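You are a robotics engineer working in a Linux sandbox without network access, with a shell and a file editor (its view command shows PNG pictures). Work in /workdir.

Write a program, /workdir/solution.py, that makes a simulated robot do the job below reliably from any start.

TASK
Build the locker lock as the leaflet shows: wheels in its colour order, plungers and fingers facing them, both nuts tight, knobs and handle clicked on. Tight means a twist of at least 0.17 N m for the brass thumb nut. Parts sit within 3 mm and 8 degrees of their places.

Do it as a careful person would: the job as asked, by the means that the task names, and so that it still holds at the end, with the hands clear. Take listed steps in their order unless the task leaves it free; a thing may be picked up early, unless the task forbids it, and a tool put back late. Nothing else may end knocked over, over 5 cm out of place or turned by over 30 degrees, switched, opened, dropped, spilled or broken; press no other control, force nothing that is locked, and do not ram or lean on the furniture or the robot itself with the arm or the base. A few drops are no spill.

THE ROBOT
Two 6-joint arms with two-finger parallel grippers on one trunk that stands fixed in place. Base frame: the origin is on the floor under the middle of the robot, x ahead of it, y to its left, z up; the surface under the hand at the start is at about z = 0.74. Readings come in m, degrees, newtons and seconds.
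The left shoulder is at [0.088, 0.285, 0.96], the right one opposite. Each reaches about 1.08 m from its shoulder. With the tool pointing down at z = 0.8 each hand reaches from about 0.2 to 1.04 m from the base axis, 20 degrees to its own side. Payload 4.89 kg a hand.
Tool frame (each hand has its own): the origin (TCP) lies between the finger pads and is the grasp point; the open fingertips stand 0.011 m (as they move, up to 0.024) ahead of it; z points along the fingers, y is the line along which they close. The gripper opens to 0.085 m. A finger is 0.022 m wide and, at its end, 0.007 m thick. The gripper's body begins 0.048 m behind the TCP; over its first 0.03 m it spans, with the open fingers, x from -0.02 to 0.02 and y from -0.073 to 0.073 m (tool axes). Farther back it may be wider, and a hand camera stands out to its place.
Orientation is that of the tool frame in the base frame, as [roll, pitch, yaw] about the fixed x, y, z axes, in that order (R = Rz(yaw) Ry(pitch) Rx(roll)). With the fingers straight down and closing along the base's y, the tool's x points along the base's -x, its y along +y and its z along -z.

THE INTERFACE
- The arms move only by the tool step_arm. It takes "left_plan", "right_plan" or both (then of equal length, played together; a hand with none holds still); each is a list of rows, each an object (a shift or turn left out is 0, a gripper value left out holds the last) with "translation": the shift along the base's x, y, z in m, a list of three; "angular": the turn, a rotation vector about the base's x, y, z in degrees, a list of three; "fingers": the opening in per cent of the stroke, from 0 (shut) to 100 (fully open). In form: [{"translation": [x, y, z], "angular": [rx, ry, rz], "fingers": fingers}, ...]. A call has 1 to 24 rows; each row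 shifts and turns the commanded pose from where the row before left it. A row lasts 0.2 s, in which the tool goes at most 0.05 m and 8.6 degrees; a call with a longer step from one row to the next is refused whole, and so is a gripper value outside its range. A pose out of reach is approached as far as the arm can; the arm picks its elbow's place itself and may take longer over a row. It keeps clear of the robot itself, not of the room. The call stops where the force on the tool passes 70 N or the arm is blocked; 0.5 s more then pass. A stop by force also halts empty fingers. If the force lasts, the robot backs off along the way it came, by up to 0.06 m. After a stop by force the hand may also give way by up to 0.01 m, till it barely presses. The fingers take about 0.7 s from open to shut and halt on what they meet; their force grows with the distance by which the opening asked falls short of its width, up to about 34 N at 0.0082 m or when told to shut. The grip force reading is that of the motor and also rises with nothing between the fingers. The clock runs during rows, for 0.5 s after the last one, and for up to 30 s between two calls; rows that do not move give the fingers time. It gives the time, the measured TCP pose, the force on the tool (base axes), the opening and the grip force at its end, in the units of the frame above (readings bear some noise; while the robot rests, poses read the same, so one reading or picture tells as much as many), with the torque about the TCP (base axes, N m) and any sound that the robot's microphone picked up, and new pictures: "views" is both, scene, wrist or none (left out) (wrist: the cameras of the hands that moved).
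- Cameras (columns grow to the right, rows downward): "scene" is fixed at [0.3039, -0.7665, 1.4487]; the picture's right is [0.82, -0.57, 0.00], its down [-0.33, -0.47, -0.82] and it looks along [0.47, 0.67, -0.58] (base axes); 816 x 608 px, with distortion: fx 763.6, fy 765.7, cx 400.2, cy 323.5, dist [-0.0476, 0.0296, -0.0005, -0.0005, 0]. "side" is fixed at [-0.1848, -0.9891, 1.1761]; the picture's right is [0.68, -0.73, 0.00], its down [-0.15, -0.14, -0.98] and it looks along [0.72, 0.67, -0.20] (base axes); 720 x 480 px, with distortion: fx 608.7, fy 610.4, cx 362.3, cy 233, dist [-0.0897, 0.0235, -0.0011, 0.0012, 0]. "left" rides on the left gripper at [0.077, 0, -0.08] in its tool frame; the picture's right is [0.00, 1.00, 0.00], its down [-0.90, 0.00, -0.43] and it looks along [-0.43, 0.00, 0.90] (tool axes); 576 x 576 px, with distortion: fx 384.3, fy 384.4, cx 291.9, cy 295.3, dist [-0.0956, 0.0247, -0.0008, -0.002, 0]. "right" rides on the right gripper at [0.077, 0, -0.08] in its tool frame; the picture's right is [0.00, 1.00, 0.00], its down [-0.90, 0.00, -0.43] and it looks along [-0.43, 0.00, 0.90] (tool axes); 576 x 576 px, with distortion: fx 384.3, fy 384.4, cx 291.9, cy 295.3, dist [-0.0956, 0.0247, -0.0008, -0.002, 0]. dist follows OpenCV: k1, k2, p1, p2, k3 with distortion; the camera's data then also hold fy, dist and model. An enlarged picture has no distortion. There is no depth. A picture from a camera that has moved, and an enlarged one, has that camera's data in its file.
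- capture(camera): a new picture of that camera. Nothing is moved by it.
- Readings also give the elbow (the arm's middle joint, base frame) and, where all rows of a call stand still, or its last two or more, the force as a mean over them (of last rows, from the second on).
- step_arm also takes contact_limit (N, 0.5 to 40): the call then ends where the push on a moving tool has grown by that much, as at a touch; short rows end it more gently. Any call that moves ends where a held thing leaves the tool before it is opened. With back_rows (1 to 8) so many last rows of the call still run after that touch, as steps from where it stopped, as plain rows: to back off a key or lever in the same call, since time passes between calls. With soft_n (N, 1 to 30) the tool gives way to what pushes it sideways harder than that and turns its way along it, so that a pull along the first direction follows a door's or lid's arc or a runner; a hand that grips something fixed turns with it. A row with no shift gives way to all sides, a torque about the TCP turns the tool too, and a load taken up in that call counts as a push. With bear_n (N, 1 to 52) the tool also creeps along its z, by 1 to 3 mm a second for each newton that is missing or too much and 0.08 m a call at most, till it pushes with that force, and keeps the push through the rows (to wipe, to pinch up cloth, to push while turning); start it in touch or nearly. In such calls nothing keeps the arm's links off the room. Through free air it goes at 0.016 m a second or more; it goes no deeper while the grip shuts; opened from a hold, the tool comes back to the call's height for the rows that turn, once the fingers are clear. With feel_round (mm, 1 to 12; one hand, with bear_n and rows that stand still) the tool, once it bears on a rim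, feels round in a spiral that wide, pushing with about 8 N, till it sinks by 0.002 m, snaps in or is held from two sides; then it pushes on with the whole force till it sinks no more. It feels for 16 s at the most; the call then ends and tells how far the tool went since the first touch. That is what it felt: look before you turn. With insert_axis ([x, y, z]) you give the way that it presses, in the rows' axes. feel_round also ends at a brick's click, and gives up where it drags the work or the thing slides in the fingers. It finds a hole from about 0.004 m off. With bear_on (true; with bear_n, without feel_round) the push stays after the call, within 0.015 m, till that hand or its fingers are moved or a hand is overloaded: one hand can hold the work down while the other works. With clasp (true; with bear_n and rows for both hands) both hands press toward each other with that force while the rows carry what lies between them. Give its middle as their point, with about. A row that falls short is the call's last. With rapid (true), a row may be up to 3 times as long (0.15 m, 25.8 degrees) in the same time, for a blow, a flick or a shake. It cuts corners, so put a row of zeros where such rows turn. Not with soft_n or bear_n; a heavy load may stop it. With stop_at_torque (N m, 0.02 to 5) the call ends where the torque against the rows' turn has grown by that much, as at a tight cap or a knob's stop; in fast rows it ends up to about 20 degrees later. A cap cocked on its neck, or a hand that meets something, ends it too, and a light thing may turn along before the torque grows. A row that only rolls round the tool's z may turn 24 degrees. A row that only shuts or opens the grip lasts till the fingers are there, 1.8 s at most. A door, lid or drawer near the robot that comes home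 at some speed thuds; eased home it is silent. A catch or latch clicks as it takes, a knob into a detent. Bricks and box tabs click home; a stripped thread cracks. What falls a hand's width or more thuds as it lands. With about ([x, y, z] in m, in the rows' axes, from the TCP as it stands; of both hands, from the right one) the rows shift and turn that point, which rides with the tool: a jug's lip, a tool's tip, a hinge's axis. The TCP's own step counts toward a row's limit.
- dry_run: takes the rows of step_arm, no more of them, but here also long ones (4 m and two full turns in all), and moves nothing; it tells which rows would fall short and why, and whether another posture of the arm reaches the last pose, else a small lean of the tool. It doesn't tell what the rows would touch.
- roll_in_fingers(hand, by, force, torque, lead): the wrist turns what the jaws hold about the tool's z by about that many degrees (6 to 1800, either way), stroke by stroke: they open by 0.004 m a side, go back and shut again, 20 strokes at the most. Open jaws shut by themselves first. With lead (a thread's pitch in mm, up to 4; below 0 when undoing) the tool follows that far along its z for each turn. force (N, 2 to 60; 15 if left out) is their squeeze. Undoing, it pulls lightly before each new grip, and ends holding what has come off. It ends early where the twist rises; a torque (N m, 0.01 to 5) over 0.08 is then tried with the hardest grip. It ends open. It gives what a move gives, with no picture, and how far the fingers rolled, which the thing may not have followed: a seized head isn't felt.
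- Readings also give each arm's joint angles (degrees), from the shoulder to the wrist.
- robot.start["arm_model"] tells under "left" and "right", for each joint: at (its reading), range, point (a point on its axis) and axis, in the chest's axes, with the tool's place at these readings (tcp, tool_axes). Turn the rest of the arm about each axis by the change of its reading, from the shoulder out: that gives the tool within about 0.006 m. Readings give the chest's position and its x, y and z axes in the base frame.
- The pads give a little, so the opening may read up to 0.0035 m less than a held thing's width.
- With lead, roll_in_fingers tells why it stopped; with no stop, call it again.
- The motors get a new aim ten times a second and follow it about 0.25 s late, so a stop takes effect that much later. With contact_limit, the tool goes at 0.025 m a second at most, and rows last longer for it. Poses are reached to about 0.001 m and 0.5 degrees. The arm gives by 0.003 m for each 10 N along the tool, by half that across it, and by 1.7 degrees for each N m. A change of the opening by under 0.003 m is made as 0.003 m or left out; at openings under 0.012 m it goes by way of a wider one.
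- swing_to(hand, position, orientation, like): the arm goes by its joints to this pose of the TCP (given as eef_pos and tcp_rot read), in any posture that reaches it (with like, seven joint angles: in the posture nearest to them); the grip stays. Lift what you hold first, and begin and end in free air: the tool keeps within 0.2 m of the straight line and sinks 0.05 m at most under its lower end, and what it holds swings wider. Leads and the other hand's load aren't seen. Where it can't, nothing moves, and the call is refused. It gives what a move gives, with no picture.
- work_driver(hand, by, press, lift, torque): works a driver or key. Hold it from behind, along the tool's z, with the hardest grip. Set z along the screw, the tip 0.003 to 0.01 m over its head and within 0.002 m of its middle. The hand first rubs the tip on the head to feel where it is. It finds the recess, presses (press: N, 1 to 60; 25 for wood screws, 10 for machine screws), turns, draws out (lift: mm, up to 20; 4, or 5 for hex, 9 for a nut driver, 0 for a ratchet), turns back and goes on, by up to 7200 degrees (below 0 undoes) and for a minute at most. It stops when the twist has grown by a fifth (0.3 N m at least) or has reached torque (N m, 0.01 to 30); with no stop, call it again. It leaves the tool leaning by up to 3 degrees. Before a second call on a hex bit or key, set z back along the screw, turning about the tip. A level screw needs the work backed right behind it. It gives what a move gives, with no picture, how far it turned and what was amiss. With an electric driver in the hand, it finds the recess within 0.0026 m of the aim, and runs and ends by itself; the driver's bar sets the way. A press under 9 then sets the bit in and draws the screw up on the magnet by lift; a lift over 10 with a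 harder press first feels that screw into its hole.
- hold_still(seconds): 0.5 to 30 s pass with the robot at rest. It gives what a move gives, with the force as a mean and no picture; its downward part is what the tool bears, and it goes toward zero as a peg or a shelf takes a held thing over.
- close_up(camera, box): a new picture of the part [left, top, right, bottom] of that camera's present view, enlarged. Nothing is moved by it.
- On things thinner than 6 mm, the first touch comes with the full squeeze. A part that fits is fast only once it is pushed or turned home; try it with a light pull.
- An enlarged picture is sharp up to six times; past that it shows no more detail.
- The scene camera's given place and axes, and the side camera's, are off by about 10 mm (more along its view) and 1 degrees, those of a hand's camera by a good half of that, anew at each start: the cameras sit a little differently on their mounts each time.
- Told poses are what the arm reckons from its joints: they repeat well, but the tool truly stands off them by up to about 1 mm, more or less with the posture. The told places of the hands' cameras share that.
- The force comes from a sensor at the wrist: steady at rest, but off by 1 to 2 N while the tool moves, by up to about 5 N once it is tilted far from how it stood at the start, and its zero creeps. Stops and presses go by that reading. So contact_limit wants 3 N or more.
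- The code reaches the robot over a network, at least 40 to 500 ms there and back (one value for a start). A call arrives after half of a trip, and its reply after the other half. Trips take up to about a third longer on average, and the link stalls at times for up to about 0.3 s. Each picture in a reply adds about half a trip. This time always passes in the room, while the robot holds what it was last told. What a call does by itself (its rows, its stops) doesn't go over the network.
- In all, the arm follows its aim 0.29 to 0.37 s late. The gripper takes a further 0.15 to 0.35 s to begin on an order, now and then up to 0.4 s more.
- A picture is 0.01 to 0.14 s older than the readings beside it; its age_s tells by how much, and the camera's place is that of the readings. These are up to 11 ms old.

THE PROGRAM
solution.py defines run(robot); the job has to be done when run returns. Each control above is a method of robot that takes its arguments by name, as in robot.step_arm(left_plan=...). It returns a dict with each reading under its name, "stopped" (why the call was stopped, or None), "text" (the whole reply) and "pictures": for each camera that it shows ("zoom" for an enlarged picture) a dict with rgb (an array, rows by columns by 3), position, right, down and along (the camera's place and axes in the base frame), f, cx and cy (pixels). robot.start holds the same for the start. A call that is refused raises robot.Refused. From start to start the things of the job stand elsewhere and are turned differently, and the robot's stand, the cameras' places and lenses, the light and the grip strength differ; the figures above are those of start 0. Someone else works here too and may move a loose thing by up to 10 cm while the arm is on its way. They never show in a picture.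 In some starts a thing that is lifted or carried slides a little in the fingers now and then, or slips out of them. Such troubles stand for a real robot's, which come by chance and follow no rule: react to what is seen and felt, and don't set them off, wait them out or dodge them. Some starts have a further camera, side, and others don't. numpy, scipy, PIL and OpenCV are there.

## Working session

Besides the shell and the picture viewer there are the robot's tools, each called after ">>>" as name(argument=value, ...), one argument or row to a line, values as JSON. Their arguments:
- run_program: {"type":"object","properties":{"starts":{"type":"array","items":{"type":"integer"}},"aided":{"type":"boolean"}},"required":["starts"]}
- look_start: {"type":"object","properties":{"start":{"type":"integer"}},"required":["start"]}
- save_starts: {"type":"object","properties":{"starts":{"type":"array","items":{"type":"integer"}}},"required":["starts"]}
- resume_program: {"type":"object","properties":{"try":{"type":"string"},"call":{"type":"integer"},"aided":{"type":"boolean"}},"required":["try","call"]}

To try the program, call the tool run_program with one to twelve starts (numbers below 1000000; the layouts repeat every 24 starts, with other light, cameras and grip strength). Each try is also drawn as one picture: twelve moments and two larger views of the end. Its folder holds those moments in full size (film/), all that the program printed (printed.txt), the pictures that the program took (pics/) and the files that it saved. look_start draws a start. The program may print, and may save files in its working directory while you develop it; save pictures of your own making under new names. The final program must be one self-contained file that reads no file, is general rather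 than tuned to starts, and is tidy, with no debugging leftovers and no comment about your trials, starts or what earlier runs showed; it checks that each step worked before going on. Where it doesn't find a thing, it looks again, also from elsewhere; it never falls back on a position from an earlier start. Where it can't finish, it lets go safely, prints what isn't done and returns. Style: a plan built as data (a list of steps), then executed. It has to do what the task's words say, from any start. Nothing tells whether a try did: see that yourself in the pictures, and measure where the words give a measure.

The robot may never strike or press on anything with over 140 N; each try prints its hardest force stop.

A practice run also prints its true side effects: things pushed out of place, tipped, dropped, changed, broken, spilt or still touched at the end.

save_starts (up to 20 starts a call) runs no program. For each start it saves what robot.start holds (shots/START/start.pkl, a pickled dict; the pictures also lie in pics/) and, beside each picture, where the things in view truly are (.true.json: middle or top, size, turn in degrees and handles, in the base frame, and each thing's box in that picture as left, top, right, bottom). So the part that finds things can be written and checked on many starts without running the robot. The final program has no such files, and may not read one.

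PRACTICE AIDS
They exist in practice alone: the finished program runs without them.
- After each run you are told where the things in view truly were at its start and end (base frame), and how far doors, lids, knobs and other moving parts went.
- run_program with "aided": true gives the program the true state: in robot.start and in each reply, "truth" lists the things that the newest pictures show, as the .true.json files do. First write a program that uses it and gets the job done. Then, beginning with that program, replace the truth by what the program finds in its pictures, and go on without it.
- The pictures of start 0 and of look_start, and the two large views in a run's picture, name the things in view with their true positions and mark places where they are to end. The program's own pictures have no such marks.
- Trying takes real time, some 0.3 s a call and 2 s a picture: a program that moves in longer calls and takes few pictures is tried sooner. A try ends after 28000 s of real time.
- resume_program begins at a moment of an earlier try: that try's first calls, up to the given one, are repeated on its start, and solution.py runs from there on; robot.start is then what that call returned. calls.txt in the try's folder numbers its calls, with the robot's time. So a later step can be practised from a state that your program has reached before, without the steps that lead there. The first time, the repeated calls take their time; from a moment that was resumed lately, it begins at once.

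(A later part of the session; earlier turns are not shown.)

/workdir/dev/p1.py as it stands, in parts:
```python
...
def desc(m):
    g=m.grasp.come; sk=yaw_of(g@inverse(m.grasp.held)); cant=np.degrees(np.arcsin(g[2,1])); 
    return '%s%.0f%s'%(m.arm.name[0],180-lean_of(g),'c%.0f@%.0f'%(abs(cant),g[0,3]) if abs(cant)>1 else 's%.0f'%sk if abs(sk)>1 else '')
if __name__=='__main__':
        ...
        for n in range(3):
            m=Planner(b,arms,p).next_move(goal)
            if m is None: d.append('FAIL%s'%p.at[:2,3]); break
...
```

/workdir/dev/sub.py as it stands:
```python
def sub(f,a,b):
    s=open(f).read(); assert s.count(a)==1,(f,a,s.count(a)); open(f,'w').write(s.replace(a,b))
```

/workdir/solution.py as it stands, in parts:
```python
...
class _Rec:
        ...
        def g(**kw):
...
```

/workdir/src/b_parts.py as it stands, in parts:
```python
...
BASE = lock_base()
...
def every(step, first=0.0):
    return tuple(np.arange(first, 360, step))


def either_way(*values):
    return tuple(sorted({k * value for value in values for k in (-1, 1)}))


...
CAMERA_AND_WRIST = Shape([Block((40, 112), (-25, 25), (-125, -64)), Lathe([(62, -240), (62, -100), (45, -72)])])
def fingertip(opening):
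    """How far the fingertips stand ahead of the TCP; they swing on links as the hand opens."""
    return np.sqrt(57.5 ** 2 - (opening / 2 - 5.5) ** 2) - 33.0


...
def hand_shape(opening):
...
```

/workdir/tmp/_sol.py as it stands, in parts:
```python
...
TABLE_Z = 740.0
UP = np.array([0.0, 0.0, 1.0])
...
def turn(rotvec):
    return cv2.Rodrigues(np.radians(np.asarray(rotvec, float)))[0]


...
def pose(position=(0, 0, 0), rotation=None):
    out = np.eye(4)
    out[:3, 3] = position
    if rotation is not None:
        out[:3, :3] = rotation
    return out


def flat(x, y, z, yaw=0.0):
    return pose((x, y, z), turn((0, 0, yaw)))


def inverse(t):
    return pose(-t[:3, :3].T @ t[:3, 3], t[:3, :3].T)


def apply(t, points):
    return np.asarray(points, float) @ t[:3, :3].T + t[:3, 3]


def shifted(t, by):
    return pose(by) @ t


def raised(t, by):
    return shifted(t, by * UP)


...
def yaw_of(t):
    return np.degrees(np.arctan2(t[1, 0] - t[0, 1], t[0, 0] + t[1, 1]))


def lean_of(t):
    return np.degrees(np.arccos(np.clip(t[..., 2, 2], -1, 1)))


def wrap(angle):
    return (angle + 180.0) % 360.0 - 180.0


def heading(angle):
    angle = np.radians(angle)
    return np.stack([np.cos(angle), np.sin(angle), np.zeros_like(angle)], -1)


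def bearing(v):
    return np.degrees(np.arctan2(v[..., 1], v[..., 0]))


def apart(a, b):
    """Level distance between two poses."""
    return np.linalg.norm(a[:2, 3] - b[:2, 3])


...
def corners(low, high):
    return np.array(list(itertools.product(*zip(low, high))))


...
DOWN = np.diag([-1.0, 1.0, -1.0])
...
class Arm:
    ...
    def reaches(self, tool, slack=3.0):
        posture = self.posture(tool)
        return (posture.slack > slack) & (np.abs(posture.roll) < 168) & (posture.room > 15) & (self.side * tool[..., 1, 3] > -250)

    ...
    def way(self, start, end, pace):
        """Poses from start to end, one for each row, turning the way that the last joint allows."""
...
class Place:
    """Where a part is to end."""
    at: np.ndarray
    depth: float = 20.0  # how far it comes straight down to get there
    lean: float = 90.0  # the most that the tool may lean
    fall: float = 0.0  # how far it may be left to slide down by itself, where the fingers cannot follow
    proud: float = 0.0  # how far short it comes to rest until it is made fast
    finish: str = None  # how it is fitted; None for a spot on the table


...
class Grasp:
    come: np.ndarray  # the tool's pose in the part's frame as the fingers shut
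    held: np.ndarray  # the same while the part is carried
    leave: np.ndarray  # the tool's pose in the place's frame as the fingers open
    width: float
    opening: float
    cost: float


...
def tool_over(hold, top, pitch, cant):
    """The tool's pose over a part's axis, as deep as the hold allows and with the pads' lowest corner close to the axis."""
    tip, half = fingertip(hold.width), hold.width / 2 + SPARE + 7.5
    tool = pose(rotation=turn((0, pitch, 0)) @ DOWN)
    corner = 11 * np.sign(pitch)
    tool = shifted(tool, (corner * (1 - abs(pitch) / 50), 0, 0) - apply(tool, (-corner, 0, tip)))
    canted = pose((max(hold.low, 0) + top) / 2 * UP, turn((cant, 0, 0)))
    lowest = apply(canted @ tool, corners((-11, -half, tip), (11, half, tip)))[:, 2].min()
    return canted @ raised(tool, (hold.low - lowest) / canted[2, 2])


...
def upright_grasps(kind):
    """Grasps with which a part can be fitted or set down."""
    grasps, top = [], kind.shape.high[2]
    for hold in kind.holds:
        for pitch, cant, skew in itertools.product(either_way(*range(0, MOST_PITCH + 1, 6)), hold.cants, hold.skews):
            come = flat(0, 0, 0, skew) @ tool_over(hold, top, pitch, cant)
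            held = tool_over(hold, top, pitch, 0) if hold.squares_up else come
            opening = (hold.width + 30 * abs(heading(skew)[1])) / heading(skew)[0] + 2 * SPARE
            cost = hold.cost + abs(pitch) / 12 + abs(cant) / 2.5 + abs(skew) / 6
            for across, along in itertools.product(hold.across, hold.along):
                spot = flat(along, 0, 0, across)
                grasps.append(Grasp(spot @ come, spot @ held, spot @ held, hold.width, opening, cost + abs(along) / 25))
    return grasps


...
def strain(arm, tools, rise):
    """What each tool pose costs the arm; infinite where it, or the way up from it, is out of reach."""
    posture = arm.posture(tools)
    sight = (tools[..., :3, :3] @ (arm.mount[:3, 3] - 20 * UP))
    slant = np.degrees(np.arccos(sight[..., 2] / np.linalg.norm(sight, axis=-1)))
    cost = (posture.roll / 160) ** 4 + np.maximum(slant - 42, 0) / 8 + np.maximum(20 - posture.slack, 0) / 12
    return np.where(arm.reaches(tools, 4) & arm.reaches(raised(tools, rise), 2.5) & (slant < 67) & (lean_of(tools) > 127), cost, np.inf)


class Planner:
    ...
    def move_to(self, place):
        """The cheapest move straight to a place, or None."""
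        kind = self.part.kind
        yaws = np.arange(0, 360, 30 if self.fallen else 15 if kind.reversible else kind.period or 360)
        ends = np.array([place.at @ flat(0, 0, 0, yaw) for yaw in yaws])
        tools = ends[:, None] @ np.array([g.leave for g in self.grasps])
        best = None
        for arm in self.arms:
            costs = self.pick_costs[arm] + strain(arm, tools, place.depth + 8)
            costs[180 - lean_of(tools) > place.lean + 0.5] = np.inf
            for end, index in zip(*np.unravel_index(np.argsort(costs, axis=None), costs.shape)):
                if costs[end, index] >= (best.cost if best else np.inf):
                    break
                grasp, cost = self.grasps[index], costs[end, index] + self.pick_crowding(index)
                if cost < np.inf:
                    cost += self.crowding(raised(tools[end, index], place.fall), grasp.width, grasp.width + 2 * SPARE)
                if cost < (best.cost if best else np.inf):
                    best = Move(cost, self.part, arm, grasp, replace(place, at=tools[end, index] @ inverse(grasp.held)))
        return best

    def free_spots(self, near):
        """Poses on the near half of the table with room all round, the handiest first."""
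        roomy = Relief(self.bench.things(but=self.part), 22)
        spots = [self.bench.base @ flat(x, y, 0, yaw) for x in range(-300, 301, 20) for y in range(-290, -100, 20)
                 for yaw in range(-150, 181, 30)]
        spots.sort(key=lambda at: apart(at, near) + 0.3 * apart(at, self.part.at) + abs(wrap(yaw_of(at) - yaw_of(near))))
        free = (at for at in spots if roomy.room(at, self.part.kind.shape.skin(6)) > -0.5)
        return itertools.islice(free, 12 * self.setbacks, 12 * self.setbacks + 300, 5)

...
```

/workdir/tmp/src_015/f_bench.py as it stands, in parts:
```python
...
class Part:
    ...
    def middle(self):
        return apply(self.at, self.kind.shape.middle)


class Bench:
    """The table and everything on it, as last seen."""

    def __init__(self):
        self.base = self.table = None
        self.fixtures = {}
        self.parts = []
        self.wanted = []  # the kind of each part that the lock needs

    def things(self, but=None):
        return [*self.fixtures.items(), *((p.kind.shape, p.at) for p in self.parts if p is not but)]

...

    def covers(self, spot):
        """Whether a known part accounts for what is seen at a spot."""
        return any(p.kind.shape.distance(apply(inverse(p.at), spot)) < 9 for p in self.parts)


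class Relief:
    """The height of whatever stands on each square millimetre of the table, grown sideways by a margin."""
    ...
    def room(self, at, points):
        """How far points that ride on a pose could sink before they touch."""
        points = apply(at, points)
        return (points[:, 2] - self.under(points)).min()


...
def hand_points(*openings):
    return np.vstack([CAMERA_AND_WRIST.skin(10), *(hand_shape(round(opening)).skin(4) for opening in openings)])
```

```bash
cd /workdir && export OMP_NUM_THREADS=1 && cat > src/g_plan.py <<'E'


# ---------------------------------------------------------------- choosing grasps

SPARE = 5.0  # between each open pad and the part
STAND_OFF = 65.0  # how far back the hand waits while it looks at a part
MOST_PITCH = 48
REGRASP_COST = 4.0


@dataclass
class Place:
    """Where a part is to end."""
    at: np.ndarray
    depth: float = 20.0  # how far it comes straight down to get there
    lean: float = 90.0  # the most that the tool may lean
    fall: float = 0.0  # how far it may be left to slide down by itself, where the fingers cannot follow
    proud: float = 0.0  # how far short it comes to rest until it is made fast
    finish: str = None  # how it is fitted; None for a spot on the table

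    def misfit(self, part):
        """How far a part stands aside of this place, over it, and turned from it."""
        period = part.kind.period or 360
        spin = (yaw_of(inverse(self.at) @ part.at) + period / 2) % period - period / 2
        return apart(part.at, self.at) + lean_of(part.at) / 4, (part.at - self.at)[2, 3], spin * (not part.kind.reversible)


@dataclass
class Grasp:
    come: np.ndarray  # the tool's pose in the part's frame as the fingers shut
    held: np.ndarray  # the same while the part is carried
    leave: np.ndarray  # the tool's pose in the place's frame as the fingers open
    width: float
    opening: float
    cost: float
    rough: bool = False  # good only for putting the part on the table, to be looked at anew


@dataclass
class Move:
    cost: float
    part: Part
    arm: Arm
    grasp: Grasp
    place: Place


@functools.lru_cache(None)
def tool_over(hold, top, pitch, cant):
    """The tool's pose over a part's axis, as deep as the hold allows and with the pads' lowest corner close to the axis."""
    tip, half = fingertip(hold.width), hold.width / 2 + SPARE + 7.5
    tool = pose(rotation=turn((0, pitch, 0)) @ DOWN)
    corner = 11 * np.sign(pitch)
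    tool = shifted(tool, (corner * (1 - abs(pitch) / 50), 0, 0) - apply(tool, (-corner, 0, tip)))
    canted = pose((max(hold.low, 0) + top) / 2 * UP, turn((cant, 0, 0)))
    lowest = apply(canted @ tool, corners((-11, -half, tip), (11, half, tip)))[:, 2].min()
    return canted @ raised(tool, (hold.low - lowest) / canted[2, 2])


@functools.lru_cache
def upright_grasps(kind):
    """Grasps with which a part can be fitted or set down."""
    grasps, top = [], kind.shape.high[2]
    for hold in kind.holds:
        for pitch, yaw, along in itertools.product(either_way(*range(0, MOST_PITCH + 1, 6)), hold.bearings, hold.along):
            spot = flat(along, 0, 0, yaw)
            skin = apply(inverse(spot @ tool_over(hold, top, pitch, 0)), kind.shape.skin(3))
            if hand_shape(hold.width + 4).distance(skin).min() < 0.8:
                continue
            for cant, skew in itertools.product(hold.cants, hold.skews):
                come = spot @ flat(0, 0, 0, skew) @ tool_over(hold, top, pitch, cant)
                held = spot @ tool_over(hold, top, pitch, 0 if hold.squares_up else cant)
                opening = (hold.width + 30 * abs(heading(skew)[1])) / heading(skew)[0] + 2 * SPARE
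                cost = hold.cost + abs(pitch) / 12 + abs(cant) / 2.5 + abs(skew) / 6 + (along / 22) ** 2
                grasps.append(Grasp(come, held, held, hold.width, opening, cost))
    return grasps


def pinches(part):
    """(tool pose in the part's frame, width, cost) wherever a part, as it lies, offers the pads two opposite faces."""
    skin = part.kind.shape.skin(1.5 if part.kind.shape.radius < 50 else 4)
    skin = apply(part.at, skin)
    centre, lie = skin.mean(0), bearing(part.at[:3, 2 if abs(part.at[2, 2]) < 0.95 else 0])
    for yaw, pitch, cant in itertools.product(every(15), either_way(0, 18, 32, 42, 50), either_way(0, 20)):
        axes = turn((lie + yaw) * UP) @ turn((cant, 0, 0)) @ turn((0, pitch, 0)) @ DOWN
        points = (skin - centre) @ axes
        for aside in either_way(0, 6, 12, 18):
            x, y, z = points[np.abs(points[:, 0] - aside) < 12.5].T
            rocked = y + 0.15 * np.array([x, -x, z, -z])
            for depth in (6, 9, 13, 18, 24, 31) if len(z) else ():
                tip = z.min() + depth
                between, gripped = y[z < tip + 1.5], rocked[:, (np.abs(x - aside) < 8.5) & (z < tip - 2.5)]
                width = np.ptp(between)
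                end = centre + axes @ (aside, between.min() + width / 2, tip)
                if width > 70 or end[2] - np.abs(axes[2]) @ (11, width / 2 + 11, 0) < TABLE_Z + 1:
                    break
                if gripped.size and np.ptp(gripped, axis=1).min() > 0.94 * width - 0.4:
                    tool = pose(end - fingertip(width) * axes[:, 2], axes)
                    yield inverse(part.at) @ tool, width, abs(aside) / 6 + abs(cant) / 8 + 30 / depth


def rough_grasps(part):
    """Grasps of a part that lies anyhow; they leave it just over the table, as nearly upright as the hand can."""
    grasps, shape = [], part.kind.shape
    hull, camera = shape.hull(), CAMERA_AND_WRIST.hull()
    steady = np.degrees(np.arctan2(shape.solids[0].high[:2].min(), shape.middle[2])) - 9
    for come, width, cost in pinches(part):
        opening = max(round(width + 8), 14)
        hand, axis = np.vstack([camera, hand_shape(opening).hull()]), heading(bearing(come[:3, 2]) + 90)
        for tilt in {max(0.0, 180 - lean_of(come) - most) for most in (34, MOST_PITCH)}:
            end = pose(rotation=turn(tilt * axis))
            foot = apply(end, hull)[:, 2].min()
            drop = max(0.0, foot + 2.5 - apply(end @ come, hand)[:, 2].min())
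            grasps.append(Grasp(come, come, raised(end @ come, drop - foot), width, opening,
                                cost + tilt / 10 + drop / 2 + 20 * (tilt > steady), rough=True))
    return grasps


def strain(arm, tools, rise, most_slant=67):
    """What each tool pose costs the arm; infinite where it, or the way up from it, is out of reach."""
    posture = arm.posture(tools)
    sight = (tools[..., :3, :3] @ (arm.mount[:3, 3] - 20 * UP))
    slant = np.degrees(np.arccos(sight[..., 2] / np.linalg.norm(sight, axis=-1)))
    cost = (posture.roll / 160) ** 4 + np.maximum(slant - 42, 0) / 8 + np.maximum(20 - posture.slack, 0) / 12
    possible = arm.reaches(tools, 4) & arm.reaches(raised(tools, rise), 2.5) & (slant < most_slant) & (lean_of(tools) > 127)
    return np.where(possible, cost, np.inf)


class Planner:
    """Finds a move of one part with one of the given grasps.

    After setbacks it varies its choice, so that the same move is not tried over and over.
    """

    def __init__(self, bench, arms, part, grasps, setbacks=0):
        self.bench, self.arms, self.part, self.grasps, self.setbacks = bench, arms, part, grasps, setbacks
        self.tight, self.wide = (Relief(bench.things(but=part), margin) for margin in (1, 4))
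        self.rough = grasps[0].rough
        whim = np.random.default_rng(setbacks).random(len(grasps)) * max(setbacks - 1, 0)
        tools = part.at @ np.array([g.come for g in grasps])
        self.pick_costs = {arm: [g.cost for g in grasps] + whim + strain(arm, tools, 15) for arm in arms}
        self.pick_crowding = functools.lru_cache(None)(self.pick_crowding)

    def crowding(self, tool, *openings):
        hand = hand_points(*(round(opening) for opening in openings))
        if self.wide.room(tool, hand) > 0.9:
            return 0.0
        return 1.5 if self.tight.room(tool, hand) > 0.9 else np.inf

    def pick_crowding(self, index):
        """What the things round the part add to a grasp's cost; infinite if the hand or the swinging part would hit one."""
        grasp, worst = self.grasps[index], 0.0
        tool = self.part.at @ grasp.come
        swing = yaw_of(grasp.come @ inverse(grasp.held))
        for share in (0.4, 0.7, 1) if abs(swing) > 5 else ():
            swung = pose(tool[:3, 3], turn(share * swing * UP)) @ pose(-tool[:3, 3]) @ self.part.at
            if self.wide.room(swung, self.part.kind.shape.skin(6)) < -2:
                return np.inf
        for back in (0, 12, 25, 45):
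            if worst < np.inf:
                worst = max(worst, self.crowding(tool @ pose(-back * UP), grasp.width, grasp.opening))
        return worst

    def move_to(self, place):
        """The cheapest move straight to a place, or None."""
        kind = self.part.kind
        anyhow = self.rough and kind.shape.radius < 40
        yaws = every(45 if anyhow else 15 if kind.reversible else kind.period or 360)
        tools = np.array([place.at @ flat(0, 0, 0, yaw) for yaw in yaws])[:, None] @ np.array([g.leave for g in self.grasps])
        best = None
        for arm in self.arms:
            costs = self.pick_costs[arm] + strain(arm, tools, place.depth + 8, 90 if self.rough else 67)
            costs[180 - lean_of(tools) > place.lean + 0.5] = np.inf
            for end, index in zip(*np.unravel_index(np.argsort(costs, axis=None), costs.shape)):
                if costs[end, index] >= (best.cost if best else np.inf):
                    break
                grasp, cost = self.grasps[index], costs[end, index] + self.pick_crowding(index)
                if cost < np.inf:
                    cost += self.crowding(raised(tools[end, index], place.fall), grasp.width, grasp.width + 2 * SPARE)
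                if cost < (best.cost if best else np.inf):
                    best = Move(cost, self.part, arm, grasp, replace(place, at=tools[end, index] @ inverse(grasp.held)))
        return best

    def free_spots(self, near):
        """Poses on the near half of the table with room all round, the handiest first."""
        roomy = Relief(self.bench.things(but=self.part), 40 if self.rough else 22)
        spots = [self.bench.base @ flat(x, y, 0, yaw) for x in range(-300, 301, 20) for y in range(-290, -100, 20)
                 for yaw in every(30)]
        spots.sort(key=lambda at: apart(at, near) + 0.3 * apart(at, self.part.at) + abs(wrap(yaw_of(at) - yaw_of(near))))
        free = (at for at in spots if roomy.room(at, self.part.kind.shape.skin(6)) > -0.5)
        return itertools.islice(free, 12 * self.setbacks, None)

    def move_aside(self):
        """The cheapest move to a free spot, or None."""
        moves = [self.move_to(Place(spot)) for spot in itertools.islice(self.free_spots(self.part.at), 0, 700, 61)]
        return min(filter(None, moves), key=lambda move: move.cost + apart(move.place.at, self.part.at) / 100, default=None)

    def move_towards(self, goal):
        """The move straight to the goal or, if that is awkward, to a spot from which it is easy; or None."""
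        direct = self.move_to(goal)
        if direct and direct.cost < REGRASP_COST:
            return direct
        for spot in itertools.islice(self.free_spots(goal.at), 0, 300, 5):
            first = self.move_to(Place(spot))
            second = first and Planner(self.bench, self.arms, Part(self.part.kind, spot), self.grasps).move_to(goal)
            if second:
                first.cost += second.cost + REGRASP_COST
                return direct if direct and direct.cost < first.cost else first
        return direct


def next_move(bench, arms, part, goal, setbacks):
    """A move that brings a part on: towards its goal, else onto its feet at a free spot, else a neighbour out of the way."""
    move = None
    if lean_of(part.at) < 45:
        move = Planner(bench, arms, part, upright_grasps(part.kind), setbacks).move_towards(goal)
    for nearby in sorted(bench.parts, key=lambda p: p.distance(part.middle) + 100 * (p is not part)):
        if not move and not nearby.fitted and nearby.distance(part.middle) < 40 and (grasps := rough_grasps(nearby)):
            move = Planner(bench, arms, nearby, grasps, setbacks).move_aside()
    return move
E
python3 - <<'E'
import sys; sys.path.insert(0,'dev')
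from sub import sub
f='src/f_bench.py'
sub(f,'''        return apply(self.at, self.kind.shape.middle)
''','''        return apply(self.at, self.kind.shape.middle)

    def distance(self, point):
        return self.kind.shape.distance(apply(inverse(self.at), point))
''')
sub(f,'''        self.wanted = []  # the kind of each part that the lock needs
''','''        self.wanted = []  # the kind of each part that the lock needs
        self.last_seen = {}  # for a kind, where one went missing
''')
sub(f,'''    def covers(self, spot):
        """Whether a known part accounts for what is seen at a spot."""
        return any(p.kind.shape.distance(apply(inverse(p.at), spot)) < 9 for p in self.parts)
''','''    def lose(self, part):
        self.parts.remove(part)
        part.fitted, self.last_seen[part.kind] = False, part.middle

    def covers(self, spot):
        """Whether a known part accounts for what is seen at a spot."""
        return any(p.distance(spot) < 9 for p in self.parts)

    def over_base(self, spot):
        return (np.abs(apply(inverse(self.base), spot)) < BASE.high)[:2].all()
''')
sub('dev/p1.py',"m=Planner(b,arms,p).next_move(goal)","m=next_move(b,arms,p,goal,0)")
sub('dev/p1.py',"'c%.0f@%.0f'%(abs(cant),g[0,3]) if abs(cant)>1 else 's%.0f'%sk if abs(sk)>1 else '')","('c%.0f'%abs(cant) if abs(cant)>1 else '')+('s%.0f'%sk if abs(sk)>1 else '')+('@%.0f'%apply(m.grasp.held,(0,0,15))[0] if m.part.kind.shape.radius>50 else '')+'R'*m.grasp.rough)")
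E
(timeout 560 python3 dev/p1.py 0 1 2 3 4 5 6 7 8 9 10 11 > tmp/a.txt 2>&1 &  timeout 560 python3 dev/p1.py 12 13 14 15 16 17 18 19 20 21 22 23 > tmp/b.txt 2>&1; wait); cat tmp/a.txt tmp/b.txt
```

```text
0 whe:l24>r0 fen:l16c10@16>r0@31 cov:r6@4 6s
1 fen:l0@31 cov:r42s-13@2 3s
2 col:l42>l0 whe:l24>r0 fen:l0@-31 cov:r9c9@5 4s
3 fen:l0@31 cov:r36@2 1s
4 whe:l48>l0 fen:l10c10@-16>r0@31 cov:r12@4 3s
5 spr:l36>l0 fen:l18@-30 cov:r9c9@5 5s
6 fen:l20c20@-16>r0@31 cov:r9c9@5 4s
7 whe:r48>r0 spr:l36>l0 spr:l12>r0 fen:l12@-37 cov:r11c9@4 5s
8 fen:l0@31 cov:r9c9@5 3s
9 spr:l30>l0 fen:l42s-15@21>r0@31 cov:r42s-13@2 4s
10 fen:l42s45@21>r0@31 cov:r36s-13@2 3s
11 spa:r18>l0 spr:l42>l0 fen:l0@-31 cov:r36s-13@2 4s
12 fen:l0@-31 cov:r42s-13@2 kno:r0>l0 6s
13 spr:l18>l6 spr:l18>r0 fen:l10c10@16>r0@-31 cov:r6c6@5 kno:r48>l0 3s
14 spr:l42>l6 fen:l0@31 cov:r9c9@5 4s
15 fen:l10c10@16>r0@31 cov:r36@2 2s
16 fen:l18@-30 cov:r36s-13@2 4s
17 col:l42>l0 whe:l24>l0 fen:l18@-30 cov:r42s-13@2 3s
18 spr:l24>l0 fen:l36s15@21>r0@31 cov:r24@3 kno:r36>l0 2s
19 whe:l36>r0 fen:l0@31 cov:r42s-13@2 3s
20 fen:l42s15@-21>r0@31 cov:r24@3 2s
21 spr:l30>l0 fen:l0@31 cov:r18@3 1s
22 fen:l10c10@16>r0@-31 cov:r9c9@5 6s
23 spr:l12>l0 fen:l18@30 cov:r9c9@15 3s
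```

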